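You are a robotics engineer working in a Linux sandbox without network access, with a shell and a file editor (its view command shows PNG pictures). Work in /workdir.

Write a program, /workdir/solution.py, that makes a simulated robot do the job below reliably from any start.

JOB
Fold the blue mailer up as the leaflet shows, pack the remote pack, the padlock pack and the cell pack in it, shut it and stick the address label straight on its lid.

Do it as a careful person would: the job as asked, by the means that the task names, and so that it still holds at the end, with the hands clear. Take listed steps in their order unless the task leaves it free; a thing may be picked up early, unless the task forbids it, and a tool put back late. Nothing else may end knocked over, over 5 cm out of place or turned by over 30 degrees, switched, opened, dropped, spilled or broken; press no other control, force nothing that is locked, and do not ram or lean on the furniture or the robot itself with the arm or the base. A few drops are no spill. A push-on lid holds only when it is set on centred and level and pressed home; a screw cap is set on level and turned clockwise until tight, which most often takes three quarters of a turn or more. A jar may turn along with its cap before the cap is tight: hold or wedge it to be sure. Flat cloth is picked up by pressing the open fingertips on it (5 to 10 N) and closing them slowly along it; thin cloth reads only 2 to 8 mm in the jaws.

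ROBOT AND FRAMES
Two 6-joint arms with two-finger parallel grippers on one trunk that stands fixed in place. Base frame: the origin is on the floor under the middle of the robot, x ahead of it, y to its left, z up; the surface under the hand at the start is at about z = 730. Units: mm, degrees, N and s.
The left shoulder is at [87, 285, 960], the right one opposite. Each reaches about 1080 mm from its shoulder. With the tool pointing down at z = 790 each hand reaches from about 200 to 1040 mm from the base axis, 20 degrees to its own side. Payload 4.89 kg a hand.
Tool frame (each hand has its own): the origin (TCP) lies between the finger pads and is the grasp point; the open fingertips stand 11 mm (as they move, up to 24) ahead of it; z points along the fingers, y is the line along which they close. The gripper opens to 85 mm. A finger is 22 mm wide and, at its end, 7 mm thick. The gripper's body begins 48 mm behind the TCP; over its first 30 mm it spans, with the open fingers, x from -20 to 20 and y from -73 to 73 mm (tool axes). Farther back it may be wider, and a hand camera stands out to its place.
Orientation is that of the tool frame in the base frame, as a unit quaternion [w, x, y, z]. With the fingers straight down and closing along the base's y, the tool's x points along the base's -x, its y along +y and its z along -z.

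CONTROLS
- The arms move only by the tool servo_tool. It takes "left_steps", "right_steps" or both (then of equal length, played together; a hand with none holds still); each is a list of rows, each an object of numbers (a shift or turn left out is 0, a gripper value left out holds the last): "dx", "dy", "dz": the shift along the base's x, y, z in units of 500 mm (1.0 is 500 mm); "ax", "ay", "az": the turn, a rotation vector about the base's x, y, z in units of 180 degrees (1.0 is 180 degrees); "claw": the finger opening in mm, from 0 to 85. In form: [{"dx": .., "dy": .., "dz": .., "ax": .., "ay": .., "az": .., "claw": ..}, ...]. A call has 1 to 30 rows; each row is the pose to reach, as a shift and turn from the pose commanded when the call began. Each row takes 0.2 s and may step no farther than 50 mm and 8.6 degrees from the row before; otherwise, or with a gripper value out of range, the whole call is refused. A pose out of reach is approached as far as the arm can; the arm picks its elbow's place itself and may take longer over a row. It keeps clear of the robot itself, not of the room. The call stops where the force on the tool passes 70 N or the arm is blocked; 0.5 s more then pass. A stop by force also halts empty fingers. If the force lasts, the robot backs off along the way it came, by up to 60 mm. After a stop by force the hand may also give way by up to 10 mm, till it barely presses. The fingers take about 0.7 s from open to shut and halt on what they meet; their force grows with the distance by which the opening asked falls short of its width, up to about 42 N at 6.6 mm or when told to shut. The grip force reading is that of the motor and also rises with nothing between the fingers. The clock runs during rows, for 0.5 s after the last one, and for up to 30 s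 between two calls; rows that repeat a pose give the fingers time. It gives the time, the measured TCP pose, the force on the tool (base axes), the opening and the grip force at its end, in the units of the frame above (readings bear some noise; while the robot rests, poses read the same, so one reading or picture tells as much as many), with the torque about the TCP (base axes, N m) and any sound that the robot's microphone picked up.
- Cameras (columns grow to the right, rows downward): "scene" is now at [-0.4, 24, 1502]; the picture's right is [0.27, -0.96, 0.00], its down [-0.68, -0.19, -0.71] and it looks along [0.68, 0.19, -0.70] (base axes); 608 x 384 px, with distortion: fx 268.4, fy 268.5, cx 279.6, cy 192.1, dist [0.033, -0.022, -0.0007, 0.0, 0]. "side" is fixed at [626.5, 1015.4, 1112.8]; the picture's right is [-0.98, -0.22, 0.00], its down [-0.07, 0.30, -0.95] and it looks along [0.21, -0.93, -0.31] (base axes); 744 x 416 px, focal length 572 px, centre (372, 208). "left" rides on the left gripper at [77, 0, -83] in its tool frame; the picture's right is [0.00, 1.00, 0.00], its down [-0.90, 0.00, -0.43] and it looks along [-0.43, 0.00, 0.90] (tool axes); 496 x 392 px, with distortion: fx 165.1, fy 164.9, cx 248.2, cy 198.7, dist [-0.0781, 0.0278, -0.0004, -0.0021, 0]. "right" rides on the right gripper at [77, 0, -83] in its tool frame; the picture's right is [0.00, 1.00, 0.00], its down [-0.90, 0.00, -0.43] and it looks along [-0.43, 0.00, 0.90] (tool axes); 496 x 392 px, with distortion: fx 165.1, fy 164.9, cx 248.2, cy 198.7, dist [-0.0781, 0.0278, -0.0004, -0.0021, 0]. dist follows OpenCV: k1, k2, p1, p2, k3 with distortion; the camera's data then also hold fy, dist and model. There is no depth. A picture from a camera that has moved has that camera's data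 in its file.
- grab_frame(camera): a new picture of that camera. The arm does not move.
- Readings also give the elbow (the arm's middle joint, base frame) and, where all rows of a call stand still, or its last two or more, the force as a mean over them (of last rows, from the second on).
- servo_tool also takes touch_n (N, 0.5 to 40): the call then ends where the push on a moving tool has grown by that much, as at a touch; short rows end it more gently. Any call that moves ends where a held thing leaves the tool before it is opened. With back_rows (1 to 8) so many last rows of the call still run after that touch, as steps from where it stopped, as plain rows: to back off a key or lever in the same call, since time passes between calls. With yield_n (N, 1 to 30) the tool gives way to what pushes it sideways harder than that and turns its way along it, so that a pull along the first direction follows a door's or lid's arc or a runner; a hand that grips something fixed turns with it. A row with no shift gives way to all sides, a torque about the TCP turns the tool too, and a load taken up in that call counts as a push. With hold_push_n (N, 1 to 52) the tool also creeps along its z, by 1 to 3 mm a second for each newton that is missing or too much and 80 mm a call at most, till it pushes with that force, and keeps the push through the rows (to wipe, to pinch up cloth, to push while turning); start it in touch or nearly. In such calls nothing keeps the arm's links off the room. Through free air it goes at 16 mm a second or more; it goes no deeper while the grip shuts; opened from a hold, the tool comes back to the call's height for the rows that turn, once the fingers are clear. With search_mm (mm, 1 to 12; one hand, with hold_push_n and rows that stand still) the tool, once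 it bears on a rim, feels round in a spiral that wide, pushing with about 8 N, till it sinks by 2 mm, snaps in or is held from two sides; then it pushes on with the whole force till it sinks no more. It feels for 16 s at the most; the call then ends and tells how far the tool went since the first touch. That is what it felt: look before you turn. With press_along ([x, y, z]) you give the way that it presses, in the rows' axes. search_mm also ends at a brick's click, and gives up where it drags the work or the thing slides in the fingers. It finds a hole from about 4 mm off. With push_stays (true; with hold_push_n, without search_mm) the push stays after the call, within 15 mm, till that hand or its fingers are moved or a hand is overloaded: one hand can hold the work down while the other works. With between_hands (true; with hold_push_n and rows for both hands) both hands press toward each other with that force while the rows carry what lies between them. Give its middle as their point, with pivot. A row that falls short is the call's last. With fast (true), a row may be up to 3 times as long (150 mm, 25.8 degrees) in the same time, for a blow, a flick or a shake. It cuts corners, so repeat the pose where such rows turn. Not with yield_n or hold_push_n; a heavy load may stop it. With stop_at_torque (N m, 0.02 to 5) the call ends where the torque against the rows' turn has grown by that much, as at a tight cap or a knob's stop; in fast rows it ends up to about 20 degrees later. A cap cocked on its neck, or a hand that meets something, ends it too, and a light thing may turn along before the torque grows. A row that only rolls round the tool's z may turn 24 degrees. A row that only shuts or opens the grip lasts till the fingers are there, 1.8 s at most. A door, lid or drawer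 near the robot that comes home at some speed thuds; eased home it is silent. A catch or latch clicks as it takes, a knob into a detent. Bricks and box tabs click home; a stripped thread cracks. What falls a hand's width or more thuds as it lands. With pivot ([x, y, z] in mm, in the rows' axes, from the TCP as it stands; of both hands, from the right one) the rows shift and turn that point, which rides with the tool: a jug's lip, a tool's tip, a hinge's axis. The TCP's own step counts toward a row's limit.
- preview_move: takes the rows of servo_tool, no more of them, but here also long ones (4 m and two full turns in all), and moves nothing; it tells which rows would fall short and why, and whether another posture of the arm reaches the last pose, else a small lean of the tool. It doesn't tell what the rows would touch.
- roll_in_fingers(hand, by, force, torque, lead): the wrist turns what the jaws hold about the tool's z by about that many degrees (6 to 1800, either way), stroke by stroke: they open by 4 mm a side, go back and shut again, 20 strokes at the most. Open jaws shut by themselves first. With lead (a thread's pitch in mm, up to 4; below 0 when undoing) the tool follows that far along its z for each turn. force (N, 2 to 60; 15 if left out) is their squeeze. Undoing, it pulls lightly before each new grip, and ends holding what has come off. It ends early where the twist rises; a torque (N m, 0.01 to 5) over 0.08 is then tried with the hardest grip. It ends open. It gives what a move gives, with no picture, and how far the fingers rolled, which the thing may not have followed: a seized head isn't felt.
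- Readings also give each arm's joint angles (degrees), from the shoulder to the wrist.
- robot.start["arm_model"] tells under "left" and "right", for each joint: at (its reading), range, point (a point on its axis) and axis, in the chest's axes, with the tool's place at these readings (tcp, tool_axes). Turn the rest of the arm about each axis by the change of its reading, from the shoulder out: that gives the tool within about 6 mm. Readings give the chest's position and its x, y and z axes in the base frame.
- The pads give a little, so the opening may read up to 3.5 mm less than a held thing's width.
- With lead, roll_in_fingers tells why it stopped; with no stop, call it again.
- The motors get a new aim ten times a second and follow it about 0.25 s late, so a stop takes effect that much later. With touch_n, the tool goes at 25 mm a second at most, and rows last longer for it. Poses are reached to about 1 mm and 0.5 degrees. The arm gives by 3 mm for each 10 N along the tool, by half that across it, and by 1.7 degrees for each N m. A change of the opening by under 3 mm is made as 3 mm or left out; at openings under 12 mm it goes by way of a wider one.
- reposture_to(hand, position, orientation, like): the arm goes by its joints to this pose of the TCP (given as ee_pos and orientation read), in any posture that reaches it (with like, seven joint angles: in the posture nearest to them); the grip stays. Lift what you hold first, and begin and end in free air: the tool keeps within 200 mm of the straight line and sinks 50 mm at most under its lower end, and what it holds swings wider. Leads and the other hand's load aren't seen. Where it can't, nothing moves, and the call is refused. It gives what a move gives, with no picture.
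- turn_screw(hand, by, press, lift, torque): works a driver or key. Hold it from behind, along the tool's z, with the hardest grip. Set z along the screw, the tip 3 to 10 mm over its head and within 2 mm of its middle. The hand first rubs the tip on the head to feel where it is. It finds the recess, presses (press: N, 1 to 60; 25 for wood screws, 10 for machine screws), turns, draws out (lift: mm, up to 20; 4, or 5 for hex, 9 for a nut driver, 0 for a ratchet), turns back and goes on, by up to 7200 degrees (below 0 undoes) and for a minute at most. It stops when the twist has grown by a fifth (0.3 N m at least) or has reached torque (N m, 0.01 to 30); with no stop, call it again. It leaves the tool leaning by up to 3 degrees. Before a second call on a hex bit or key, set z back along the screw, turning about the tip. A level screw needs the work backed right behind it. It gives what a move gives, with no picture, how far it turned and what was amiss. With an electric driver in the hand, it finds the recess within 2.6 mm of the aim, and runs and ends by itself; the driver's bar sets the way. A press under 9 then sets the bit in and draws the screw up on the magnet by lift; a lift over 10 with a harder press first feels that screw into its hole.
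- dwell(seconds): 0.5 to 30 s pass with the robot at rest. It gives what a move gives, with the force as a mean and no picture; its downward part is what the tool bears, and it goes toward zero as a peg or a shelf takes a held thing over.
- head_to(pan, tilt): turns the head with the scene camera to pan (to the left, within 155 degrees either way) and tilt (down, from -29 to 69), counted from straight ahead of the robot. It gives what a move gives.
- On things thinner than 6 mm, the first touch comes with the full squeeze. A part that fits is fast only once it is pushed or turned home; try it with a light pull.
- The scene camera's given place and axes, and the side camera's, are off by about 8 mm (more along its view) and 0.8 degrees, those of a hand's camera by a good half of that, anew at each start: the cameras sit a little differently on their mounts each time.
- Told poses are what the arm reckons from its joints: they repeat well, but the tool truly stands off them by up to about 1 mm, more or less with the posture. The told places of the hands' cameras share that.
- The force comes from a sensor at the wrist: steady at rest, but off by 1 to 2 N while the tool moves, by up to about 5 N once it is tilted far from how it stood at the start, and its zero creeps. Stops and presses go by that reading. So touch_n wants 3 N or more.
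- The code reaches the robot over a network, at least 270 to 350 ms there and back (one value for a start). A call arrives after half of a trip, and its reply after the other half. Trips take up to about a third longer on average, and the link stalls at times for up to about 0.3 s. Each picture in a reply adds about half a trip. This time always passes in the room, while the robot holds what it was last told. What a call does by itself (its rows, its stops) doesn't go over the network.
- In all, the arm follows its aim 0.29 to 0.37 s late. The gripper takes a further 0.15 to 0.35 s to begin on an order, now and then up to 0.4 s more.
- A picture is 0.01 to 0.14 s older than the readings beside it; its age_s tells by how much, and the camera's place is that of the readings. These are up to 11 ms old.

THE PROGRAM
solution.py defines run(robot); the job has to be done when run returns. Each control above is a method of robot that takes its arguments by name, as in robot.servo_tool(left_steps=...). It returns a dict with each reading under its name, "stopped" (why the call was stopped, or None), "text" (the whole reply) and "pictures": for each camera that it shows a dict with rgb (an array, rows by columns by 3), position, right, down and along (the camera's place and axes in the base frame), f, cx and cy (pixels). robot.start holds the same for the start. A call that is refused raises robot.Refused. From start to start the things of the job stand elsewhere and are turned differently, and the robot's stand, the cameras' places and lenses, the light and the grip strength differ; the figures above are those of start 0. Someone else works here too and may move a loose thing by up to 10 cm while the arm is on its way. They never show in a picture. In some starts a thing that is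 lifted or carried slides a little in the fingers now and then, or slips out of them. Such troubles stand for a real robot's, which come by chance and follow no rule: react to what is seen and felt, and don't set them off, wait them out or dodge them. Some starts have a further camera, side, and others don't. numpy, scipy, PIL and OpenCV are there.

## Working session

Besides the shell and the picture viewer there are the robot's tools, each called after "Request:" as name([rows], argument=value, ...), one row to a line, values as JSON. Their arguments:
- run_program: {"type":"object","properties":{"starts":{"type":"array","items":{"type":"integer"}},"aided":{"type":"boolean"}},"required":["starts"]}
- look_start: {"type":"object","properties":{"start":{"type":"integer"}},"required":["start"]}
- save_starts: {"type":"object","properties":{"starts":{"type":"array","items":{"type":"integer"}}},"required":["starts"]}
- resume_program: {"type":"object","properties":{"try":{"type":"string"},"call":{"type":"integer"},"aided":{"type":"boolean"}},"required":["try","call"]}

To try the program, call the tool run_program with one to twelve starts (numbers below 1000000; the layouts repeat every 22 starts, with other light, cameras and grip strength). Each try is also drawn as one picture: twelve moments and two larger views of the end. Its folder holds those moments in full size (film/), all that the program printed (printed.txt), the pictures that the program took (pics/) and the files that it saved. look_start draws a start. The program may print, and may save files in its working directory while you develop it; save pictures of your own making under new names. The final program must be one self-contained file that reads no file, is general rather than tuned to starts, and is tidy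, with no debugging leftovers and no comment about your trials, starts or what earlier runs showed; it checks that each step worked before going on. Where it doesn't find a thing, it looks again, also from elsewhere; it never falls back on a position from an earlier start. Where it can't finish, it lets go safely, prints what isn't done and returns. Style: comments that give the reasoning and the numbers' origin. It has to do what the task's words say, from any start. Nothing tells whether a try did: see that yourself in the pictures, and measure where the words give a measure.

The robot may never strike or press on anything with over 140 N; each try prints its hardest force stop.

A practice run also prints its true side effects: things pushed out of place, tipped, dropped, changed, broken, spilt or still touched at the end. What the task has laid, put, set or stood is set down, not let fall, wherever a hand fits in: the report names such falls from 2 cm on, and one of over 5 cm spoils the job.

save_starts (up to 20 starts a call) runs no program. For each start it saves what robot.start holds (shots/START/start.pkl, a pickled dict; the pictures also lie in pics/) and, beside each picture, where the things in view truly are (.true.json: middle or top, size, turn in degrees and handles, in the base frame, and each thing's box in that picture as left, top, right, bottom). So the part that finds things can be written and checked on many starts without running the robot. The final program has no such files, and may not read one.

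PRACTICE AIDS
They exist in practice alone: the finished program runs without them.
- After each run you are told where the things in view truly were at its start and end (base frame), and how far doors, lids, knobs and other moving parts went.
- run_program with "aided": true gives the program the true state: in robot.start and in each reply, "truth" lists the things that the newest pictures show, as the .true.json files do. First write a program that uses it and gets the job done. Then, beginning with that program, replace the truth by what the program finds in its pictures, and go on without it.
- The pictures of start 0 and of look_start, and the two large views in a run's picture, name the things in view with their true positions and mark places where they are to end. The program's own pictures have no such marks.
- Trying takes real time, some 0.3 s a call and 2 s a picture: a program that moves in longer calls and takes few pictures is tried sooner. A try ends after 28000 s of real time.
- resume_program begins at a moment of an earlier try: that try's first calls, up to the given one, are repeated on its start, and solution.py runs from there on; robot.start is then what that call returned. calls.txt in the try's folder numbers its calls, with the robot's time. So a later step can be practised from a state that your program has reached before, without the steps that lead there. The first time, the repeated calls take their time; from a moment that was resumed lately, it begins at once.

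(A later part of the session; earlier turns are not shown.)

```bash
cd /workdir; cat p/5_fold.py
```

```text
# ---------------------------------------------------------------- folding
# Creased board springs back to a little over half of the angle that it was bent to, so whatever has to stay
# up is either bent well past upright or held. One hand holds the light mailer while the other folds.
# Poses are written for a hand that works from the left; a mirrored frame makes them the right hand's.

ACROSS = rz(-90) @ DOWN     # fingers down and closing along u, the camera on the hand's own side
PINCH = 42                  # from the front crease to the ends of the fingers that hold the front wall
FORK = 26                   # the flattest that the left wrist gets the fingers near the table's edge


def front_grip(frame, angle, opening=0, r=PINCH):
    """Fingers astride the front wall, which stands at this angle; the hand leans away from the other one."""
    return frame.tip((-HALF_U - r * cosd(angle), 35, BOARD / 2 + r * sind(angle)),
                     ry(angle - 90) @ rx(-25) @ ACROSS, opening)


def wall_grip(frame, opening=0, z=32, v=90.1):
    """Fingers astride a finished side wall, leaning away from the lid."""
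    return frame.tip((-5, v, z), ry(-15) @ DOWN, opening)


def beside(frame, place, lean, opening=0, y=0, u=0):
    """Fingers closing across a side wall and leaning outward; the point y of their ends is at place (v, w)."""
    return frame.tip((u, *place), rx(-lean) @ DOWN, opening, (0, y, 0))


def under_side(frame, angle, r=112, u=0):
    """The shut fingers' upper edge under the unrolled side wall, r from its crease."""
    return beside(frame, (HALF_V, 1) + r * heading(angle) + BOARD / 2 * heading(angle - 90), 50, y=-7, u=u)


def behind_back(frame, angle, r, v, slope=None):
    """The shut fingers' side against the outside of the back wall or of the lid above it."""
    slope = slope or np.interp(angle, [60, 100, 140], [22, 35, 48])
    forward, roll = np.interp(angle, [40, 85, 105, 140], [.12, -.2, -.2, .05]), np.interp(angle, [95, 140], [0, 50])
    R = pointing((forward, -cosd(slope), -sind(slope)), (-cosd(roll), 0, sind(roll)))
    out = vec(sind(angle), 0, -cosd(angle))
    gap = BOARD / 2 + 11 * abs(R[:, 0] @ out) + 7 * abs(R[:, 1] @ out)
    return frame.tip(vec(HALF_U + r * cosd(angle), v, BOARD / 2 + r * sind(angle)) + gap * out, R, 0)


def pressing(state, side, z):
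    """The fingertips' edge on a flat side wall."""
    return Frame(state, side).tip((0, 110, z), rx(-35) @ rz(90) @ DOWN, 40, (-11, 0, 0))


def fork(frame, u, z, opening):
    return frame.tip((u, 35, z), ry(FORK - 90) @ rx(-25) @ ACROSS, opening)


class Folding:
    """The leaflet's steps 2 to 7."""

    def __init__(self, scene):
        self.scene, self.arms = scene, scene.arms
        self.held = None        # the mailer's state when the holding hand took it

    def holding(self, hand, **lifted):
        return Frame({**self.held, **lifted}, hand)

    def expect(self, crease, low, high):
        if not low <= self.scene.box[crease] <= high:
            what = crease if isinstance(crease, str) else f'{NAME[crease[1]]} {crease[0]}'
            raise Trouble(f'the {what} panel stands at {self.scene.box[crease]:.0f} degrees')

    def check_grip(self, hand, thickness):
        if not -2.5 < self.arms.width(hand) - thickness < 4:
            raise Trouble(f'the {NAME[hand]} hand does not hold the mailer')

    # ---- holding

    def drag_to_edge(self):
        """Slide the flat blank under both hands till its front wall overhangs the table's edge."""
        arms, scene = self.arms, self.scene
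        goal = scene.table.frame.state(78, scene.table.frame.local(placed(scene.home)[1])[1])
        for _ in range(5):
            scene.look(LEFT)
            if apart(scene.box, goal) < 14 and scene.table.frame.local(scene.frame().p)[0] < 82:
                return

            def both(states, z, **options):
                arms.move(LEFT, *[[pressing(state, side, z) for state in states] for side in (LEFT, RIGHT)], **options)
            arms.move(RIGHT, standby(scene.frame(RIGHT)))
            both([scene.box], 60)
            both([scene.box], 9)
            both([scene.box], -4, step=4, wait=1)       # 7 mm into the board: the arms give, with about 10 N
            both(sliding(scene.box, goal), -4, step=10, turn=3, wait=1)
            both([goal], 60)
            arms.move(RIGHT, standby(Frame(goal, RIGHT)))
            scene.box = goal
        raise Trouble('the blank does not slide to the edge')

    def fork_front(self):
        """Take the flat front wall by its overhang, raising it to the fingers' slope as they shut."""
        arms, frame = self.arms, self.scene.frame()
        u = -HALF_U - PINCH * cosd(FORK)
        arms.move(LEFT, [fork(frame, *p, 50) for p in ((-122, 90), (-122, 20), (-112, 11), (u, 3))])
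        arms.move(LEFT, [fork(frame, u, 3, opening) for opening in (35, 18)], wait=2)
        arms.move(LEFT, [fork(frame, u, 12, 18), front_grip(frame, FORK, 18), front_grip(frame, FORK)], wait=3)
        self.taken(LEFT, BOARD, lambda f: front_grip(f, FORK))
        self.scene.box['front'] = FORK

    def take_front(self):
        """Take the creased front wall as it stands, and hold it upright."""
        arms, frame, angle = self.arms, self.scene.frame(), self.scene.box['front']
        arms.move(LEFT, [front_grip(frame, angle, 30, r) for r in (110, 75, PINCH)])
        arms.move(LEFT, front_grip(frame, angle), wait=3)
        self.taken(LEFT, BOARD, lambda f: front_grip(f, angle))
        self.turn_front(90)

    def turn_front(self, angle):
        self.arms.move(LEFT, [front_grip(self.holding(LEFT), a) for a in span(self.scene.box['front'], angle, 7)])
        self.scene.box['front'] = angle

    def leave_front(self):
        frame, angle = self.holding(LEFT), self.scene.box['front']
        self.arms.move(LEFT, front_grip(frame, angle, 30), wait=2)
        self.arms.move(LEFT, [front_grip(frame, angle, 30, r) for r in (75, 110)] + [standby(frame)])

    def take_wall(self):
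        arms, frame = self.arms, self.scene.frame(RIGHT)
        arms.move(RIGHT, [wall_grip(frame, 36, 110, 140), wall_grip(frame, 36, 92), wall_grip(frame, 36)])
        arms.move(RIGHT, wall_grip(frame), wait=3)
        self.check_grip(RIGHT, STRIP + BOARD)

    def leave_wall(self, frame):
        self.arms.move(RIGHT, wall_grip(frame, 36), wait=2)
        self.arms.move(RIGHT, [wall_grip(frame, 36, 92), wall_grip(frame, 36, 130, 150), standby(frame)])

    def taken(self, hand, thickness, grip):
        """Check a new grip, and bring the mailer back to its place with it."""
        scene = self.scene
        self.check_grip(hand, thickness)
        if apart(scene.box, scene.home) > 8:
            self.arms.move(hand, [grip(Frame(state, hand)) for state in sliding(scene.box, scene.home)], step=12, turn=3)
            scene.box.update(scene.home)
        self.held = dict(scene.box)

    # ---- front and back

    def raise_back(self):
        """Crease the back wall, then bend it so far that it stays nearly upright by itself."""
        arms, scene = self.arms, self.scene
        self.drag_to_edge()
        self.fork_front()
        self.swing_bottom()
        scene.look(RIGHT, 'back', 'lid')
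        self.expect('back', 25, 75)
        self.overbend_back()
        scene.look(RIGHT, 'back', 'lid')
        self.expect('back', 65, 100)

    def swing_bottom(self):
        """No finger gets under the flat lid. So the right hand pins the lid and the left swings all the rest
        up about the back crease; laid down again, the lid stands off the table."""
        arms, left, right = self.arms, self.holding(LEFT), self.holding(RIGHT)

        def pin(u, v, z):
            return right.tip((u, v, z), pointing((.08, -sind(52), -cosd(52)), (0, 0, 1)), 0, (-11, 0, 0))

        def swung(angle):
            r = 2 * HALF_U + 2 * sind(min(angle, 90))
            wall = angle + np.interp(angle, [0, 70], [FORK, 0])
            u, w = vec(HALF_U, BOARD / 2) + (r * heading(angle) + PINCH * heading(wall)) * (-1, 1)
            return left.tip((u, 35, w), ry(wall - 90) @ rx(-25) @ ACROSS, 0)
        arms.move(RIGHT, [pin(100, 110, 90), pin(140, 68, 25), pin(140, 68, 8)])
        arms.move(RIGHT, pin(140, 68, 0), step=4, wait=1)
        arms.move(LEFT, [swung(a) for a in span(0, 107, 7)], step=25, wait=1)
        arms.move(LEFT, [swung(a) for a in span(107, 45, 7)], step=25)
        arms.move(RIGHT, [pin(135, 80, 20), pin(135, 185, 50), pin(120, 200, 90)])
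        arms.move(LEFT, [swung(a) for a in span(45, 0, 7)], step=25)
        self.check_grip(LEFT, BOARD)
        self.scene.box.update(back=40, lid=0)

    def overbend_back(self):
        """At about 143 degrees the wall's flat ears meet the side walls; from there it springs back to 82."""
        arms, frame = self.arms, self.scene.frame(RIGHT)
        first = self.scene.box['back'] - 7

        def push(angle):        # first under the lid's wing, which stands highest, then on the wall itself
            return behind_back(frame, angle, np.interp(angle, [35, 60, 80, 105], [130, 110, 110, 50]),
                               np.interp(angle, [80, 105], [104, 68]))
        arms.move(RIGHT, [behind_back(frame, first + 20, 130, 190), behind_back(frame, first, 130, 155), push(first)])
        arms.move(RIGHT, [push(a) for a in span(first, 105, 5)], step=20)
        arms.move(RIGHT, [push(a) for a in span(105, 136, 5)], step=12)
        for angle in range(138, 150, 2):
            arms.move(RIGHT, push(angle))
            if np.linalg.norm(arms.force(RIGHT)) > 8:       # the crease alone takes 4 N
                break
        arms.dwell(3)       # held bent, board creeps
        arms.move(RIGHT, [push(a) for a in span(angle, 105, 7)] + [behind_back(frame, a, 50, 68, 35) for a in (100, 90, 80, 68)]
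                  + [behind_back(frame, 68, 55, 175, 35)])
        self.scene.box['back'] = 80

    def raise_front(self):
        """Crease the front wall and take it anew: the first grip shifts as it bends the flat wall."""
        self.turn_front(98)
        self.turn_front(54)
        self.leave_front()
        self.scene.look(RIGHT, 'front', 'back')
        self.expect('front', 35, 75)

    def right_back(self):
        """The crease's friction holds the back wall anywhere from 70 to 82 degrees; leave it at the most, or its
        ear is in the way of the side wall's strip."""
        frame = self.scene.frame(RIGHT)

        def push(angle, v=104):
            return behind_back(frame, angle, 110, v)
        self.arms.move(RIGHT, [push(73, 200), push(48, 170), push(48)])
        self.arms.move(RIGHT, [push(a) for a in span(48, 96, 6)], step=20)
        self.arms.move(RIGHT, [push(a) for a in span(92, 74, 2)] + [push(64), push(64, 170), push(85, 200)], step=25)

    # ---- sides

    def fold_ear(self, side, end):
        """Lead an ear round its crease to 170 degrees, from where it springs back to square."""
        arms, frame = self.arms, self.scene.frame(side)
        leaning = end == BACK and side == RIGHT     # that wall is still loose, and yields to a push high up
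        wall, height, a, b, over = (84, 14, 37, 30, 4) if leaning else (89.5, 30, 34, 28, 2)
        up, inward = vec(end * cosd(wall), 0, sind(wall)), vec(-end * sind(wall), 0, cosd(wall))
        R = pointing(-cosd(35) * (vec(0, cosd(15), 0) + sind(15) * inward) - sind(35) * up, (-1, 0, 0))

        def at(out, ahead, lift=0):
            return frame.tip(vec(end * HALF_U, EAR_V + out, BOARD / 2 + lift) + height * up + ahead * inward, R, 0)
        arms.move(side, [at(85, -35, 25), at(a, -32)])
        arms.move(side, [at(a + 2, -15)] + [at(a * cosd(t) + 2, b * sind(t)) for t in range(0, 151, 15)]
                  + [at(4 - a, 15 - over)], step=11, wait=1)
        arms.move(side, [at(4 - a, b), at(-10, b + 8), at(40, b + 8), at(70, b + 8, 25)], step=30)
        self.scene.box['front ear' if end == FRONT else 'back ear', side] = 90

    def lift_side(self, side, raised, lowered, u):
        """The holder raises this side off the table, the fingers go under it, and they lead it upright."""
        arms, frame = self.arms, self.scene.frame(side)

        def at(v, z):
            return beside(frame, (v, z), 50, y=-7, u=u)
        arms.move(side, [at(200, 130), at(250, 85), at(245, 26)], raised, step=30)
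        arms.move(side, at(203, 26))
        arms.move(side, under_side(frame, 14, u=u), lowered, step=15, wait=1)
        arms.move(side, [under_side(frame, a, u=u * (90 - a) / 70) for a in span(20, 90, 5)], step=12, wait=1)

    def roll_side(self, side):
        """With the side wall upright against the ears, one finger backs it and the other leads the inner wall
        over and down, till a squeeze at the foot brings its tab to the slot."""
        arms, frame = self.arms, self.scene.frame(side)

        def inner(bend):        # where a finger bears on the inner wall; the strip's crease takes the first of the bend
            return (vec(HALF_V, 64.5) + STRIP * heading(90 + min(.85 * bend, 95)) + 45 * heading(90 + bend)
                    + BOARD / 2 * heading(bend))

        def astride(bend, z):
            d = inner(bend) - (HALF_V + BOARD / 2, z)
            width = np.linalg.norm(d)
            return beside(frame, inner(bend), 180 - bearing(d) % 360, width, -width / 2)
        arms.move(side, [beside(frame, inner(0), 52, w, -w / 2 - 7) for w in (10, 20, 30, 40, 50, 60, 68)], wait=1)
        arms.move(side, [beside(frame, inner(bend), 52, 68, -34 - 7 * (bend < 40)) for bend in range(10, 51, 10)], step=10)
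        arms.move(side, astride(60, 42), wait=1)
        arms.move(side, [astride(*p) for p in ((70, 43), (80, 43), (90, 43), (100, 42), (110, 40), (120, 37), (135, 33))],
                  step=6, turn=5, wait=1)
        arms.move(side, beside(frame, (78, 9), 0, 34), step=8, wait=1)
        for opening in (26, 18, 10, 0):
            arms.move(side, beside(frame, (95 - max(opening, STRIP + BOARD) / 2, 9), 0, opening), wait=2)
        arms.dwell(2)
        arms.move(side, beside(frame, (90.1, 9), 0, 30), wait=2)
        arms.move(side, beside(frame, (90.1, 85), 0, 30))
        self.scene.box.update({('outer', side): 90, ('strip', side): 88, ('inner', side): 92})

    def press_side(self, side, depths):
        """Press on the strip, which drives the tab into its slot, till it clicks. The wall's top is at 66 mm
        and the arm gives 0.3 mm per newton, so 60 mm is a light press and 51 mm is one of 28 N."""
        arms, frame, clicks = self.arms, self.scene.frame(side), self.arms.clicks
        arms.move(side, [beside(frame, (88, z), 0) for z in (90, 72)], wait=3)
        for z in depths:
            arms.move(side, beside(frame, (88, z), 0), step=4, wait=1)
            if arms.clicks > clicks:
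                break
        arms.move(side, beside(frame, (88, 90), 0))

    def fold_right(self):
        arms, scene = self.arms, self.scene
        self.take_front()
        scene.look(RIGHT, 'back')
        self.fold_ear(RIGHT, FRONT)
        self.fold_ear(RIGHT, BACK)
        scene.look(RIGHT, 'back')

        # Lifted by its front wall, the mailer hangs level only with that wall at the crease's resting angle.
        def carried(angle, z):
            return front_grip(self.holding(LEFT, z=z, roll=-z / 7), angle)
        self.lift_side(RIGHT, [carried(70, 8), carried(50, 22), carried(42, 34)],
                       [carried(50, 12), carried(60, 0), carried(75, 0), carried(90, 0)], -15)
        frame = scene.frame(RIGHT)
        arms.move(RIGHT, [under_side(frame, a) for a in span(80, 30, 10)] + [under_side(frame, 28, 150)], step=25)
        scene.box.update({('outer', RIGHT): 40, 'back': 72})
        self.check_grip(LEFT, BOARD)
        scene.look(RIGHT, 'back', ('outer', RIGHT))
        self.right_back()
        frame, clicks = scene.frame(RIGHT), arms.clicks
        arms.move(RIGHT, [under_side(frame, 35, 165), under_side(frame, 22, 150), under_side(frame, 22)])
        arms.move(RIGHT, [under_side(frame, a) for a in span(30, 90, 5)], step=12, wait=1)
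        self.roll_side(RIGHT)
        if arms.clicks == clicks:
            self.press_side(RIGHT, (60, 57, 54, 51))
        self.right_back()
        self.turn_front(93)
        self.turn_front(90)
        self.press_side(RIGHT, (59,))
        scene.box['back'] = 89
        scene.look(RIGHT, 'back', ('outer', RIGHT))
        if arms.clicks == clicks:
            raise Trouble('the right wall did not click home')

    def fold_left(self):
        arms, scene = self.arms, self.scene
        self.take_wall()
        self.leave_front()
        self.held = dict(scene.box)
        scene.look(LEFT, 'front', 'back')
        self.fold_ear(LEFT, BACK)
        self.fold_ear(LEFT, FRONT)
        scene.look(LEFT, 'front', 'back')

        def rolled(angle):      # about the right wall's foot
            return wall_grip(self.holding(RIGHT, z=HALF_V * sind(angle), roll=angle))
        clicks = arms.clicks
        self.lift_side(LEFT, [rolled(0), rolled(5), rolled(10)], [rolled(5), rolled(0)], 0)
        self.roll_side(LEFT)
        self.press_side(LEFT, (60,) if arms.clicks > clicks else (60, 57, 54, 51))
        scene.look(LEFT, 'back', ('outer', LEFT))
        if arms.clicks == clicks:
            raise Trouble('the left wall did not click home')
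        self.leave_wall(self.holding(RIGHT))

    # ---- lid

    def fold_tuck(self):
        """Bend the tuck to 132 degrees, from where it springs back to about 75. The lid is leant back meanwhile,
        as the forearm would meet the table with the fingers any flatter than 80 degrees from the vertical."""
        arms, frame = self.arms, self.scene.frame()

        def grip(tuck, lid, r=28, opening=0):
            place = (vec(HALF_U, 25, WALL + BOARD / 2) + LID * vec(-sind(lid), 0, cosd(lid))
                     + r * vec(-sind(lid + tuck), 0, cosd(lid + tuck)))
            return frame.tip(place, ry(-lid - tuck) @ rx(-30) @ ACROSS, opening)
        arms.move(LEFT, [frame.tip((15, 140, 290), rx(-30) @ ACROSS, 50), grip(0, 0, 95, 50), grip(0, 0, 28, 50)])
        arms.move(LEFT, grip(0, 0), wait=3)
        self.check_grip(LEFT, BOARD)
        arms.move(LEFT, [grip(t, np.interp(t, [55, 132], [0, -52])) for t in span(0, 132, 7)], wait=1)
        arms.dwell(3)
        arms.move(LEFT, [grip(*p) for p in np.linspace((132, -52), (80, -17), 8)])
        arms.move(LEFT, grip(80, -17, 28, 40), wait=2)
        arms.move(LEFT, grip(80, -17, 95, 40))
        self.scene.box.update(tuck=75, lid=-19)

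    def fold_wing(self, side):
        """Lead a wing round with one finger and squeeze it toward the lid with both, to about 150 degrees. It
        springs back to just under square; a wing past square would be in the tuck's way."""
        arms, frame = self.arms, self.scene.frame(side)
        lid = ry(-self.scene.box['lid'] - 1)
        R = lid @ pointing((0, -cosd(28), -sind(28)), (0, 0, 1))

        def at(out, ahead, opening=60, back=0, lift=0):     # the front finger's corner, from the wing's crease
            return frame.tip(vec(HALF_U, WING_V, WALL + BOARD / 2) + lid @ vec(-ahead, out, 62 + lift), R, opening,
                             (11, opening / 2 + back, 0))
        arms.move(side, [at(110, 40, lift=50), at(90, -30, back=7, lift=30), at(85, -30, back=7), at(36, -22, back=7)])
        arms.move(side, [at(37 * cosd(a) + 1.5 * sind(a), 36 * sind(a) + 14 * sind(2 * a), back=7 * (a < 85))
                         for a in range(0, 91, 15)] + [at(-8, 34), at(-18, 30), at(-28, 28)], step=8)
        arms.move(side, [at(-30, opening - 2, opening) for opening in (34, 26, 20)], step=8, wait=14)
        arms.move(side, [at(-28, opening / 2 + 5, opening) for opening in (34, 56)], wait=2)
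        arms.move(side, [at(-5, 34), at(70, 34), at(90, 34, lift=60)], step=30)
        self.scene.box['wing', side] = 86

    def fold_flaps(self):
        scene = self.scene
        scene.look(RIGHT, 'lid')
        self.take_wall()
        self.taken(RIGHT, STRIP + BOARD, wall_grip)
        wall = self.holding(RIGHT)
        self.fold_tuck()
        scene.look(LEFT, 'lid', 'tuck')
        self.fold_wing(LEFT)
        scene.look(LEFT, 'lid', ('wing', LEFT))
        self.held = dict(scene.box)
        frame = scene.frame()
        self.arms.move(LEFT, [frame.tip((-90, 110, 150), rx(-25) @ ACROSS, 30)]
                       + [front_grip(frame, 90, 30, r) for r in (80, PINCH)])
        self.arms.move(LEFT, front_grip(frame, 90), wait=3)
        self.leave_wall(wall)
        self.fold_wing(RIGHT)
        scene.look(RIGHT, 'lid', ('wing', RIGHT))
        self.leave_front()

    def shut_lid(self):
        """One hand shuts the lid: the rear finger drives the lid, the front one keeps the tuck bent past square
        till its edge is behind the front wall, and the push down on the tuck keeps the mailer in place."""
        arms, scene = self.arms, self.scene
        scene.look(LEFT, 'lid', 'tuck')
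        frame, first = scene.frame(), scene.box['lid'] - 2
        hinge = vec(HALF_U, WALL + BOARD / 2)

        def on_lid(lid, short):     # (u, w) on the lid's outside, so far short of the tuck's crease
            return hinge + (LID - short) * heading(90 + lid) + BOARD / 2 * heading(lid)

        def finger(place, tilt, opening, which):
            return frame.tip((place[0], 0, place[1]), ry(-tilt) @ ACROSS, opening, (0, which * opening / 2, 0))

        def on_tuck(lid, tuck, r, tilt=0, opening=None, lift=0):
            place = hinge + LID * heading(90 + lid) + r * heading(90 + lid + tuck) + BOARD / 2 * heading(lid + tuck)
            opening = opening or min(55, (on_lid(lid, 0) - place) @ heading(lid) / cosd(lid - tilt))
            return finger(place + (0, lift), tilt, opening, FRONT)

        def spanning(lid, place):
            d = on_lid(lid, 32) - place
            return finger(place, bearing(d), np.linalg.norm(d), FRONT)
        arms.move(LEFT, [frame.tip((-20, 60, 260), ACROSS, 55)] + [on_tuck(first, 80, 24, 0, 55, z) for z in (40, 10)])
        arms.move(LEFT, [on_tuck(first + 2, 86, 24, 0, 55, 2), on_tuck(first + 6, 94, 25, 0, 55, 1),
                         on_tuck(first + 12, 98, 26, 0, 55)], step=6, wait=1)
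        arms.move(LEFT, [on_tuck(lid, 100, 28, 0, 50) for lid in span(first + 15, 20, 5)], step=10, wait=1)
        arms.move(LEFT, [on_tuck(lid, np.interp(lid, [20, 48], [100, 114]), np.interp(lid, [20, 48], [28, 38]),
                                 np.interp(lid, [25, 60], [0, 22])) for lid in range(25, 51, 5)], step=10, wait=1)
        arms.move(LEFT, [spanning(lid, (u, w)) for lid, u, w in ((55, -39, 79), (60, -40, 75), (65, -42, 73),
                                                                 (69, -44, 72), (73, -46, 71), (77, -49, 70))], step=6, wait=1)
        arms.move(LEFT, [finger(on_lid(77, 32), 15, opening, BACK) for opening in (45, 60)], wait=1)
        arms.move(LEFT, [finger(on_lid(lid, 30), np.interp(lid, [77, 86], [15, 0]), 60, BACK) for lid in (80, 84, 88, 93)],
                  step=8, wait=2)
        arms.move(LEFT, finger(on_lid(90, 30) + (0, 60), 0, 60, BACK))
        scene.box.update({'lid': 91, 'tuck': 89, ('wing', LEFT): 90, ('wing', RIGHT): 90})
        scene.look(LEFT, 'lid')
        self.expect('lid', 84, 100)
```

```bash
cd /workdir; cat p/6_pack.py p/7_label.py p/8_run.py; cat w/dev.py w/build w/fl
```

```text
# ---------------------------------------------------------------- packing

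# Across the mailer, where each pack is set down and where it is then pushed to. The fingers' links keep the
# hand from the side walls; the outer packs end within 76 mm of the middle, which leaves room for the wings.
BERTHS = {'remote pack': (28, 50), 'padlock pack': (-28, -53), 'cell pack': (-3, -3)}
LOW, HIGH = 26, 78      # a carried pack's foot: over the other packs, over the mailer's rim
TILT = 12               # the hand leans this far toward the robot, to clear the raised lid

# Where the right hand passes lower than a pack's top while it folds (u0, u1, v0, v1)
LANES = ((-42, 20, -320, -220), (-30, 100, -258, -100), (100, 195, -275, -100))


def overhead(pose):
    """The pose raised over the tall things, and drawn in, as a stretched arm has no height to spare."""
    p, R, opening = pose
    rise = max(0, TABLE + 150 - p[2])
    return p + rise * np.r_[-R[:2, 2], 1], R, opening


class Grasp:
    """A way to hold a pack: the hand is turned against its length by a multiple of 90 degrees and tilted
    about the closing line, which keeps the pads flat on its sides. With a skew, the hand comes down turned
    by that much more, and the shutting fingers turn the light pack square to them."""

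    def __init__(self, name, hand, turn, tilt, skew=0):
        self.name, self.hand, self.turn, self.tilt, self.skew = name, hand, turn, tilt, skew
        self.width = PACKS[name][0].size[turn % 180 == 0]
        self.span = (self.width + 22 * sind(abs(skew))) / cosd(skew)    # what the 22 mm wide fingers have to pass
        self.open, self.shut = min(self.span + 14, 85), self.width - 2.5    # the lightest grip that the jaws have

    def pose(self, state, opening, lift=0, back=0):
        """With the fingers' lowest corner 4 mm over the pack's foot; `back` withdraws along the fingers."""
        return Frame(state).tip((0, 0, 4 + 11 * sind(self.tilt) + lift), rz(self.turn) @ ry(-self.tilt) @ DOWN, opening,
                                (0, 0, back))

    def squared(self, state):
        return {**state, 'yaw': state['yaw'] + self.skew}

    def suits(self, state):
        """Whether the jaws open wide enough, and the camera stays more or less on the robot's side."""
        return self.span < 78 and abs(wrap(state['yaw'] + self.turn + self.skew)) <= 110

    def facing(self, state):
        """A pack lies the same when turned half round: the one of the two states that turns the hand less."""
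        return {**state, 'yaw': wrap(state['yaw'] + self.turn, 180) - self.turn}

    def approach(self, state):
        return [self.pose(state, self.open, 25, 45), self.pose(state, self.open, 25), self.pose(state, self.open)]


class Packing:
    """Moving the packs out of the blank's way, and later into the mailer."""

    def __init__(self, scene):
        self.scene, self.arms = scene, scene.arms
        self.taken = None       # the cells that the folding will need
        self.folded = False

    # ---- planning

    def choose_home(self):
        """Pick the work place: the front wall over the table's edge, the middle far enough out for the left elbow,
        and, of the places that both hands reach, the one where the blank meets the least."""
        scene, table = self.scene, self.scene.table
        options = []
        for y in (215, 200, 230, 185, 245):
            home = table.frame.state(max(75, 690 - table.edge), y - table.frame.p[1])
            swept = np.any([table.under(MAILER, state, 8) for state in sliding(scene.box, home, 8)], axis=0)
            options.append((np.sum(swept & table.tall) // 30, len(options), home, swept))
        for _, _, scene.home, swept in sorted(options, key=lambda option: option[:2]):
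            frame, name = Frame(scene.home), next(iter(PACKS))
            grasp = Grasp(name, RIGHT, 0, TILT)
            if (self.arms.reaches(RIGHT, [grasp.pose(frame.state(5, BERTHS[name][0]), grasp.shut, HIGH)])
                    and self.arms.reaches(LEFT, [fork(frame, -134, z, 50) for z in (90, 20)])):
                break
        u, v, _ = np.moveaxis(frame.local(table.cells), -1, 0)
        self.taken = np.any([swept] + [(u0 < u) & (u < u1) & (v0 < v) & (v < v1) for u0, u1, v0, v1 in LANES], axis=0)

    def others(self, name, margin):
        table = self.scene.table
        return np.any([table.under(PACKS[other][0], state, margin) for other, state in self.scene.packs.items()
                       if other != name] + [np.zeros_like(table.tall)], axis=0)

    def clear(self, name, poses, box):
        """Whether a hand going through these poses misses the other packs, the tall things and, if its state is
        given, the folded mailer with its raised lid."""
        table = self.scene.table
        poses = poses[:1] + [pose for a, b in zip(poses, poses[1:]) for pose in between(a, b, rows_needed(a, b, 15, 8))]
        points = np.vstack([hand_points(pose) for pose in poses])
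        height = points[:, 2] - TABLE
        hit = table.over(self.others(name, 2), points) & (height < 21) | table.over(table.tall, points) & (height < 80)
        if box:
            u, v, w = Frame(box).local(points).T
            hit |= (abs(u) < 60) & (abs(v) < 102) & (w < 72) | (abs(u - 56) < 16) & (abs(v) < 145) & (w < 230)
        return not hit.any()

    def route(self, grasp, state, box):
        """The poses that carry a pack low from where it lies to the mailer's right side, round the lid."""
        frame = Frame(box)
        u, v, _ = frame.local(placed(state)[1])
        stops = [frame.state(min(u, 190), -235), frame.state(20, -225)] if u > 60 else []
        return [grasp.pose(s, grasp.shut, LOW) for s in [state] + [grasp.facing(s) for s in stops + [frame.state(5, -165)]]]

    def packing_grasp(self, name, state, box):
        """The grasp that takes a pack from here straight into the mailer, if there is one."""
        for turn in sorted((0, 180), key=lambda turn: abs(wrap(state['yaw'] + turn))):
            grasp = Grasp(name, RIGHT, turn, TILT)
            if (grasp.suits(state) and self.clear(name, grasp.approach(state) + self.route(grasp, state, box), box)
                    and self.arms.reaches(RIGHT, grasp.approach(state))):
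                return grasp
        return None

    def any_grasps(self, name, state):
        """All grasps that work here, the easiest first. A steeper tilt reaches farther."""
        for skews, tilts in (((0,), (TILT, 25, 35)), ((-20, 20), (TILT, 25, 35)), ((0, -20, 20), (44,))):
            for tilt, turn, hand, skew in product(tilts, (0, 180, 90, -90), (RIGHT, LEFT), skews):
                grasp = Grasp(name, hand, turn, tilt, skew)
                way = grasp.approach(grasp.squared(state))
                if (grasp.suits(state) and self.clear(name, way, self.folded and self.scene.box)
                        and self.arms.reaches(hand, [overhead(way[0])] + way)):
                    yield grasp

    def free_places(self, name):
        """States in which the pack would lie clear of everything, with room for fingers. Those along the
        table's edge come first: they are bare and within easy reach."""
        table, (length, width, _) = self.scene.table, PACKS[name][0].size
        blocked = self.taken | table.tall | self.others(name, 20)
        blocked[:4] = True      # the table's edge
        leads = cv2.morphologyEx(np.uint8(table.low), cv2.MORPH_CLOSE, disc(30 / table.CELL))
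        way = table.u[:, None] + .3 * np.linalg.norm(table.cells - placed(self.scene.packs[name])[1], axis=2)

        def covered(mask, size):
            return cv2.boxFilter(np.float32(mask), -1, tuple(int(s / table.CELL) | 1 for s in size), normalize=False)
        cost = np.array([np.where(covered(blocked, (length + 4, width + 4)[::k]) > .5, np.inf,
                                  way + 2 * covered(leads, (length + 10, width + 34)[::k])) for k in (-1, 1)])
        for _ in range(25):
            k, i, j = np.unravel_index(np.argmin(cost), cost.shape)
            if np.isinf(cost[k, i, j]):
                return
            cost[k, max(i - 8, 0):i + 9, max(j - 8, 0):j + 9] = np.inf
            yield table.frame.state(table.u[i], table.v[j], 90 * k)

    def plan_parking(self, name):
        """A grasp, a carrying height and a place from which the pack can go straight into the mailer."""
        scene, state = self.scene, self.scene.packs[name]
        box = self.folded and scene.box
        for grasp in self.any_grasps(name, state):
            for place, lift in product(map(grasp.facing, self.free_places(name)), (LOW, HIGH + 10)):
                way = [grasp.pose(s, grasp.shut, lift) for s in (grasp.squared(state), place)]
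                if (self.clear(name, way + grasp.approach(place)[::-1], box)
                        and self.packing_grasp(name, place, box or scene.home)
                        and self.arms.reaches(grasp.hand, way + grasp.approach(place))):
                    return grasp, lift, place
        raise Trouble(f'there is no way to move the {name} aside')

    # ---- handling

    def seen_from_above(self, grasp):
        """Hover over a pack and measure it again. Returns whether it lay where it was thought to."""
        scene, name = self.scene, grasp.name
        before = scene.packs[name]
        self.travel(grasp.hand, grasp.pose(grasp.squared(before), 85, 25, 45))
        view = self.arms.view(grasp.hand)
        for radius in (24, 120):
            state, sure = scene.table.locate(*PACKS[name], [view], before, radius)
            if sure > .5:
                scene.packs[name] = {**state, 'yaw': before['yaw'] + wrap(state['yaw'] - before['yaw'], 180)}
                return apart(scene.packs[name], before) < 20
        self.travel(grasp.hand, REST[grasp.hand])
        scene.find_pack(name)
        return False

    def travel(self, hand, pose):
        """Go over everything on the table, and round the raised lid, to a pose."""
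        here = self.arms.aim[hand]
        way = [overhead(here), overhead(pose), pose]
        if self.folded and hand == RIGHT and max(self.scene.frame().local(p[0])[0] for p in (here, pose)) > 40:
            way.insert(1, self.scene.frame().tip((40, -260, 150), ry(-TILT) @ DOWN, pose[2]))
        self.arms.move(hand, way)

    def pick(self, grasp, lift=LOW):
        arms, state = self.arms, grasp.squared(self.scene.packs[grasp.name])
        *above, down = grasp.approach(state)
        arms.move(grasp.hand, above, wait=2)
        if arms.move(grasp.hand, down, step=4, touch_n=5):
            arms.move(grasp.hand, above[::-1])
            raise Trouble(f'the fingers came down on something beside the {grasp.name}')
        arms.move(grasp.hand, grasp.pose(state, grasp.shut), wait=3)
        self.carry(grasp, [grasp.pose(state, grasp.shut, lift)])

    def carry(self, grasp, way):
        self.arms.move(grasp.hand, way, step=25, loaded=True)

    def set_down(self, grasp, state):
        """Lower till the pack stands, and let go. Returns whether it got all the way down."""
        arms = self.arms
        arms.move(grasp.hand, grasp.pose(state, grasp.shut, -2), step=4, touch_n=4, loaded=True)
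        if arms.tip(grasp.hand)[2] > Frame(state).p[2] + 4 + 11 * sind(grasp.tilt) + 10:
            return False
        arms.grip(grasp.hand, grasp.width + 7, wait=3)
        arms.move(grasp.hand, grasp.pose(state, grasp.width + 7, 30), step=12)
        return True

    def park(self, name):
        scene = self.scene
        grasp, lift, place = self.plan_parking(name)
        self.travel(-grasp.hand, REST[-grasp.hand])
        if not self.seen_from_above(grasp):
            return
        self.pick(grasp, lift)
        self.carry(grasp, [grasp.pose(place, grasp.shut, z) for z in (lift, 12)])
        if not self.set_down(grasp, place):
            raise Trouble(f'the {name} came down on something')
        scene.packs[name] = place

    def make_room(self):
        """Park each pack that lies in the blank's way, or that could not be fetched once the lid is up."""
        scene = self.scene
        self.choose_home()
        for _ in range(8):
            awkward = [name for name, state in scene.packs.items()
                       if (scene.table.under(PACKS[name][0], state) & self.taken).sum() > 12
                       or not self.packing_grasp(name, state, scene.home)]
            if not awkward:
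                break
            self.park(min(awkward, key=lambda name: scene.packs[name]['x']))
        else:
            raise Trouble('the packs could not be cleared out of the way')
        for hand in NAME:
            self.travel(hand, REST[hand])

    def seen_inside(self, name, expected):
        """The state of a pack in the mailer, from straight above it."""
        frame = self.scene.frame()
        view = self.scene.view_from(RIGHT, frame.tip((5, frame.local(placed(expected)[1])[1] / 2 - 15, 110),
                                                     rx(8) @ ry(-TILT) @ DOWN, 85))
        state, sure = self.scene.table.locate(*PACKS[name], [view], expected, 24)
        if sure < .4:
            raise Trouble(f'the {name} does not show in the mailer')
        return state

    def stow(self, name):
        arms, scene = self.arms, self.scene
        self.folded = True
        for _ in range(5):
            scene.look(LEFT, 'lid')
            grasp = self.packing_grasp(name, scene.packs[name], scene.box)
            if not grasp:
                self.park(name)
            elif self.seen_from_above(grasp):
                break
        else:
            raise Trouble(f'the {name} could not be taken')
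        self.pick(grasp)
        self.carry(grasp, self.route(grasp, scene.packs[name], scene.box)[1:])
        scene.look(LEFT, 'lid')
        frame, (first, last) = scene.frame(), BERTHS[name]
        gate, berth = ({**grasp.facing(frame.state(5, v)), 'z': BOARD} for v in (-165, first))
        self.carry(grasp, [grasp.pose(s, grasp.shut, HIGH - BOARD) for s in (gate, berth)])
        if not self.set_down(grasp, berth):
            raise Trouble(f'the {name} caught on the way into the mailer')
        del scene.packs[name]
        arms.move(RIGHT, grasp.pose(berth, grasp.width + 7, 80))
        state = self.seen_inside(name, berth)
        if last != first:
            u, v, _ = frame.local(placed(state)[1])
            reach = np.sign(last - first) * (grasp.width / 2 + 7)

            def finger(v, z):
                return frame.tip((np.clip(u, -5, 8), v, z), ry(-TILT) @ DOWN, 0)
            start = v - reach - 7 * np.sign(reach)
            arms.move(RIGHT, [finger(start, 90), finger(start, 40)], wait=3)
            arms.move(RIGHT, finger(start, 10), step=10)
            arms.move(RIGHT, finger(last - reach, 10), step=5, wait=1)
            arms.move(RIGHT, [finger(last - 1.3 * reach, 10), finger(last - 1.3 * reach, 90)])
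            self.seen_inside(name, {**frame.state(u, last), 'z': BOARD})
        arms.move(RIGHT, frame.tip((5, -170, 130), ry(-TILT) @ DOWN, 85))


# ---------------------------------------------------------------- labelling

DEPTH = 8       # how far the label's near edge goes in between the fingers
PITCH = 35      # their slope while they hold it; any flatter and their links would meet the lid
TOP = WALL + BOARD      # the shut lid's upper face


class Labelling:
    """The leaflet's step 8: the label goes in the middle of the lid, its long side across."""

    def __init__(self, scene):
        self.scene, self.arms = scene, scene.arms

    @staticmethod
    def grip(frame, u, z, opening, y=0):
        return frame.tip((u, 0, z), ry(PITCH - 90) @ ACROSS, opening, (0, y, 0))

    def find(self):
        """The label's state on its feeder, from a search of the table and a close look."""
        scene = self.scene
        for place in ((780, 450, 260), (720, 540, 280), (800, 330, 300)):
            view = scene.view_from(LEFT, ROOM.tip(place, ry(-15) @ DOWN, 85))
            state, sure = scene.table.find(LABEL, 'white', [view], FEEDER)
            for _ in range(3 * (sure > .4)):
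                view = scene.view_from(LEFT, Frame(state).tip((-30, 0, 64), ry(-20) @ DOWN, 85))
                before, (state, sure) = state, scene.table.locate(LABEL, 'white', [view], state, 100)
                if sure < .5:
                    break
                if apart(state, before) < 20:
                    return state
        raise Trouble('the address label was not found')

    def take(self):
        """Pinch the middle of the long edge that overhangs the feeder, and peel the label off upward."""
        arms, frame, u = self.arms, Frame(self.find()), DEPTH - LABEL.size[0] / 2
        arms.move(LEFT, [self.grip(frame, *p, 30) for p in ((-70, 54), (-55, 16), (-40, 4))])
        arms.move(LEFT, self.grip(frame, u, .5, 30), step=10, wait=1)
        arms.move(LEFT, self.grip(frame, u, .5, 0), wait=4)
        arms.move(LEFT, [self.grip(frame, u, z, 0) for z in (8, 24, 54)], step=6, loaded=True)

    def stick(self):
        arms, scene = self.arms, self.scene
        arms.move(LEFT, REST[LEFT])
        self.take()
        scene.look(RIGHT, 'lid')
        half, free = LABEL.size[0] / 2, LABEL.size[0] - DEPTH
        u, z = half - free * cosd(PITCH), TOP + free * sind(PITCH)      # the fingers' ends when the far edge touches
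        frame = scene.frame()
        arms.move(LEFT, [self.grip(frame, u, z + 45, 0), self.grip(frame, u, z + 15, 0)], step=20, loaded=True)
        scene.view_from(RIGHT, scene.frame(RIGHT).tip((10, 50, TOP + 60), rx(-25) @ ACROSS, 85))
        arms.move(LEFT, self.grip(frame, u, z, 0), step=5, wait=1, loaded=True)
        arms.move(LEFT, [self.grip(frame, u - 2, TOP + 13, 0), self.grip(frame, u - 4, TOP + 8, 0)], step=3, wait=1)

        def press(u, v, z):
            return frame.tip((u, v, TOP + z), rx(25) @ ry(10) @ rz(90) @ DOWN, 0, (-11, 0, 0))
        arms.move(RIGHT, [press(16, -60, 50), press(16, -10, 25), press(16, -10, 8)], wait=2)
        arms.move(RIGHT, press(16, -10, 8), wait=5, hold_push_n=4, push_stays=True)
        arms.move(LEFT, self.grip(frame, u - 4, TOP + 8, 14, -7), wait=4)
        arms.move(LEFT, [self.grip(frame, u - back, TOP + 8, 14, -7) for back in (12, 20, 44)], step=4)
        arms.move(LEFT, [self.grip(frame, u - 50, TOP + 60, 14), standby(frame)])
        arms.move(RIGHT, [press(16, -10, 30)])
        scene.view_from(RIGHT, frame.tip((-10, -10, TOP + 70), ry(-TILT) @ DOWN, 85))
        for u, v in ((0, 0), (10, -30), (-10, -30), (-10, 30), (10, 30)):
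            def dab(z):
                return frame.tip((u, v, TOP + z), ry(-5) @ rx(10) @ DOWN, 0)
            arms.move(RIGHT, [dab(20), dab(6)], wait=1)
            arms.move(RIGHT, dab(6), wait=5, hold_push_n=7)
            arms.move(RIGHT, dab(20))
        scene.view_from(RIGHT, frame.tip((-10, -10, TOP + 70), ry(-TILT) @ DOWN, 85))
        scene.look(RIGHT, 'lid')


# ---------------------------------------------------------------- the job

def plan(scene, folding, packing, labelling):
    return [('find the things', scene.survey),
            ('clear the work place', packing.make_room),
            ('raise the back wall', folding.raise_back),
            ('raise the front wall', folding.raise_front),
            ('fold the right side', folding.fold_right),
            ('fold the left side', folding.fold_left),
            *[(f'pack the {name}', lambda name=name: packing.stow(name)) for name in PACKS],
            ('fold the tuck and the wings', folding.fold_flaps),
            ('shut the lid', folding.shut_lid),
            ('stick the label on', labelling.stick)]


def run(robot):
    scene = Scene(Arms(robot))
    steps = plan(scene, Folding(scene), Packing(scene), Labelling(scene))
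    for k, (_, step) in enumerate(steps):
        try:
            step()
        except (Trouble, robot.Refused) as trouble:
            print(f'Stopped because {trouble}. Not done:', '; '.join(what for what, _ in steps[k:]))
            return
    print('The mailer is folded, packed, shut and labelled.')


# ======== DEV ONLY
import sys as _sys, pickle as _pk, traceback as _tb
_SH={'left':'L','right':'R','front':'f','back':'b','ear':'E','wall':'','outer':'O','inner':'I','top':'T','lid':'lid','wing':'W','flap':''}
def _log(s): open('log.txt','a').write(s.replace('-0,','0,').replace('-0)','0)')+'\n')
def _V(v): return '('+','.join(f'{x:.0f}' for x in v)+')'
def _key(n):
    w=n.split()[2:]; s={'left':LEFT,'right':RIGHT}.get(w[0])
    if s is None: return w[0]
    w=' '.join(w[1:]); return ({'outer wall':'outer','inner wall':'inner','wall top':'strip','lid wing':'wing'}.get(w,w),s)
def _ks(k): return k if isinstance(k,str) else 'LR'[k[1]<0]+''.join(x[0] for x in k[0].split())
class _Spy:
    def __init__(s,robot):
        s.r=robot; s.start=robot.start; s.Refused=robot.Refused; s.n=0; s.T={}; s.A={}; s.upd(robot.start); s.old={}; s.job=None; s.last=robot.start
    def upd(s,r):
        for t in r.get('truth',[]):
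            if 'now' in t:
                if t['name'].startswith('blue'): s.A[_key(t['name'])]=t['now']
            else: s.T[t['name']]=t
    def box(s):
        m=s.T.get('blue mailer')
        return m and dict(x=m['centre'][0],y=m['centre'][1],yaw=wrap(m['yaw']+90))
    def where(s):
        f=_sys._getframe(2); out=[]
        while f:
            if type(f.f_locals.get('self')).__name__ in('Scene','Folding','Packing','Labelling'): out.append(f'{f.f_code.co_name}{f.f_lineno-f.f_code.co_firstlineno}')
            f=f.f_back
        return out[0] if out else ''
    def __getattr__(s,name):
        def call(**kw):
            r=getattr(s.r,name)(**kw); s.n+=1; s.upd(r)
            if name=='grab_frame': s.pic=s.n
            if name in('grab_frame','preview_move'): return r
            s.last=r; b=s.job and (s.job[0].box); F=Frame(dict(x=b['x'],y=b['y'],yaw=b['yaw'])) if b else ROOM; o=f'#{s.n} {s.where()}'
            for h in NAME:
                w,x,y,z=r[NAME[h]+'_orientation']; W=r[NAME[h]+'_grip_width']; f=vec(*r[NAME[h]+'_contact_force'])
                tip=vec(*r[NAME[h]+'_ee_pos'])+Rotation.from_quat([x,y,z,w]).as_matrix()[:,2]*tip_ahead(np.clip(W,0,85))
                if NAME[h]+'_steps' in kw: o+=f" {'LR'[h<0]}{_V(F.local(tip))}w{W:.0f}"
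                if np.linalg.norm(f)>4.5: o+=f" F{'LR'[h<0]}{_V(f@F.R)}"
            if r.get('stopped'): o+=' STOP:'+re.sub(r'stopped |; the commanded.*|\(\w+ hand\)','',r['stopped'])[:70]
            for l in r['text'].split('\n'):
                if any(k in l for k in('sound','heard','short','click','reach')): o+=' |'+l[:150]
            now={_ks(k):v for k,v in s.A.items()}; m=s.T.get('blue mailer')
            if m:
                now['M']=np.r_[F.local(vec(*m['centre'])),wrap(m['yaw']+90-bearing(F.R[:,0])),m['tilt']]
                for n,k in(('remote pack','rem'),('padlock pack','pad'),('cell pack','cell'),('address label','lab')):
                    t=s.T.get(n)
                    if t: now[k]=np.r_[t['centre'],t['yaw'],t['tilt']]
                if np.max(np.abs(v-s.old.get(k,0*v)))>=2:
                    s.old[k]=v
                    if k in('rem','pad','cell','lab'): v=np.r_[F.local(v[:3]),wrap(v[3]+90-bearing(F.R[:,0]),180),v[4]]
                    o+=f' {k}={v:.0f}' if np.isscalar(v) else f' {k}{_V(v)}'
            if hasattr(s.r,'report'): o+=s.r.report()
            _log(o); return r
        return call
_measure=Scene.measure
def _spy_measure(state,view,shade,loose):
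    got,share=_measure(state,view,shade,loose); b=SPY.box()
    _pk.dump((state,view.camera,view.mount.copy(),loose,b and {**b,**SPY.A}),open(f'look{SPY.pic:03d}.pk','wb'))
    o=f'  look#{SPY.pic} {share:.2f}'
    if b:
        o+=f" err({got['x']-b['x']:.1f},{got['y']-b['y']:.1f},{got['yaw']-b['yaw']:.1f})"+''.join(f' {_ks(k)}={got[k]:.0f}/{SPY.A.get(k,-999):.0f}' for k in loose)
        if CHEAT and (share<.5 or apart(got,b)>5 or any(abs(got[k]-SPY.A.get(k,got[k]))>7 for k in loose)):
            got={**got,**b,**{k:SPY.A.get(k,got[k]) for k in loose}}; share=1; o+=' CHEAT'
    else: o+=f" ({got['x']:.1f},{got['y']:.1f},{got['yaw']:.1f})"+''.join(f' {_ks(k)}={got[k]:.0f}' for k in loose)
    _log(o); return got,share
Scene.measure=staticmethod(_spy_measure)
_locate=Table.locate
def _spy_locate(self,block,colour,views,state,radius):
    got,sure=_locate(self,block,colour,views,state,radius)
    if _sys._getframe(1).f_code.co_name!='find' or type(_sys._getframe(1).f_locals['self']).__name__!='Table':
        n='address label' if block is LABEL else next(k for k,v in PACKS.items() if v[0] is block); t=SPY.T.get(n); o=f'  see#{SPY.pic} {n[:3]} {sure:.2f}'
        if t:
            b=dict(x=t['centre'][0],y=t['centre'][1],yaw=wrap(t['yaw']+90,180)); e=(got['x']-b['x'],got['y']-b['y'],wrap(got['yaw']-b['yaw'],180)); o+=' err(%.1f,%.1f,%.1f)'%e
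            _pk.dump((n,state,views[0].camera,views[0].mount.copy(),radius,b),open(f'see{SPY.pic:03d}.pk','wb'))
            if CHEAT and (sure<.5 or np.abs(e).max()>5): got={**got,**b}; sure=1; o+=' CHEAT'
        _log(o)
    return got,sure
Table.locate=_spy_locate
_plan=plan
def plan(*job):
    if RESUME:
        D,SPY.n,SPY.T,SPY.A=_pk.load(open(RESUME[0],'rb'))
        job[0].arms.mounts.update(D.pop()); aim=D.pop(); job[0].arms.aim=aim
        for o,d in zip(job,D):
            if 'table' in d and d['table']: t=Table.__new__(Table); t.__dict__.update(d['table']); t.frame=Frame(t.frame); d['table']=t
            o.__dict__.update(d)
    SPY.job=job; out=[]
    for k,(what,step) in enumerate(_plan(*job)):
        def logged(k=k,what=what,step=step):
            D=[{a:b for a,b in o.__dict__.items() if a not in('scene','arms')} for o in job]
            if D[0]['table']: t=D[0]['table']; D[0]['table']={**t.__dict__,'frame':dict(x=t.frame.p[0],y=t.frame.p[1],yaw=t.yaw)}
            try: _pk.dump((D+[job[0].arms.aim,job[0].arms.mounts],SPY.n,SPY.T,SPY.A),open(f'state{k}.pk','wb'))
            except Exception as e: _log(f'no state: {e}')
            _log(f"== {k} {what} after call {SPY.n} t={SPY.last['time_s']:.0f}")
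            try: step()
            except Exception as e: _log('EXC '+repr(e)+' @ '+' < '.join(f'{f.name}:{f.lineno}' for f in _tb.extract_tb(e.__traceback__)[:0:-1][:4])); raise
        if (not RESUME or k>=RESUME[1]) and k<=UPTO: out.append((what,logged))
    return out
_run=run
def run(robot):
    global SPY
    SPY=_Spy(robot); _run(SPY); _log(f"== end call {SPY.n} t={SPY.last['time_s']:.0f}")
#!/bin/bash
# w/build -> final ; w/build dev "CHEAT=1;UPTO=99;RESUME=None" -> with logging
cd /workdir; cat p/[0-9]*.py > solution.py
if [ "$1" = dev ]; then cat w/dev.py >> solution.py; echo "CHEAT=0;UPTO=99;RESUME=None" >> solution.py; echo "$2" >> solution.py; fi
python -m pyflakes solution.py 2>/dev/null | head; python -c "import ast;ast.parse(open('solution.py').read())"
#!/bin/bash
sed -E 's/ [LR][IOT]=(89|90|91)//g; s/ [LR][bf]E=(88|89|90|91)//g; s/ [bf]=(89|90|91) / /g; s/ [bf]=(89|90|91) / /g; s/[LR](outer|inner|front)wall~[LR]pad:[0-9]+//g; s/the force on the tool changed.*asked[^M]*/touch /' | cut -c1-220
```

```bash
cd /workdir; w/build dev "CHEAT=1"
```

```text
(no output)
```

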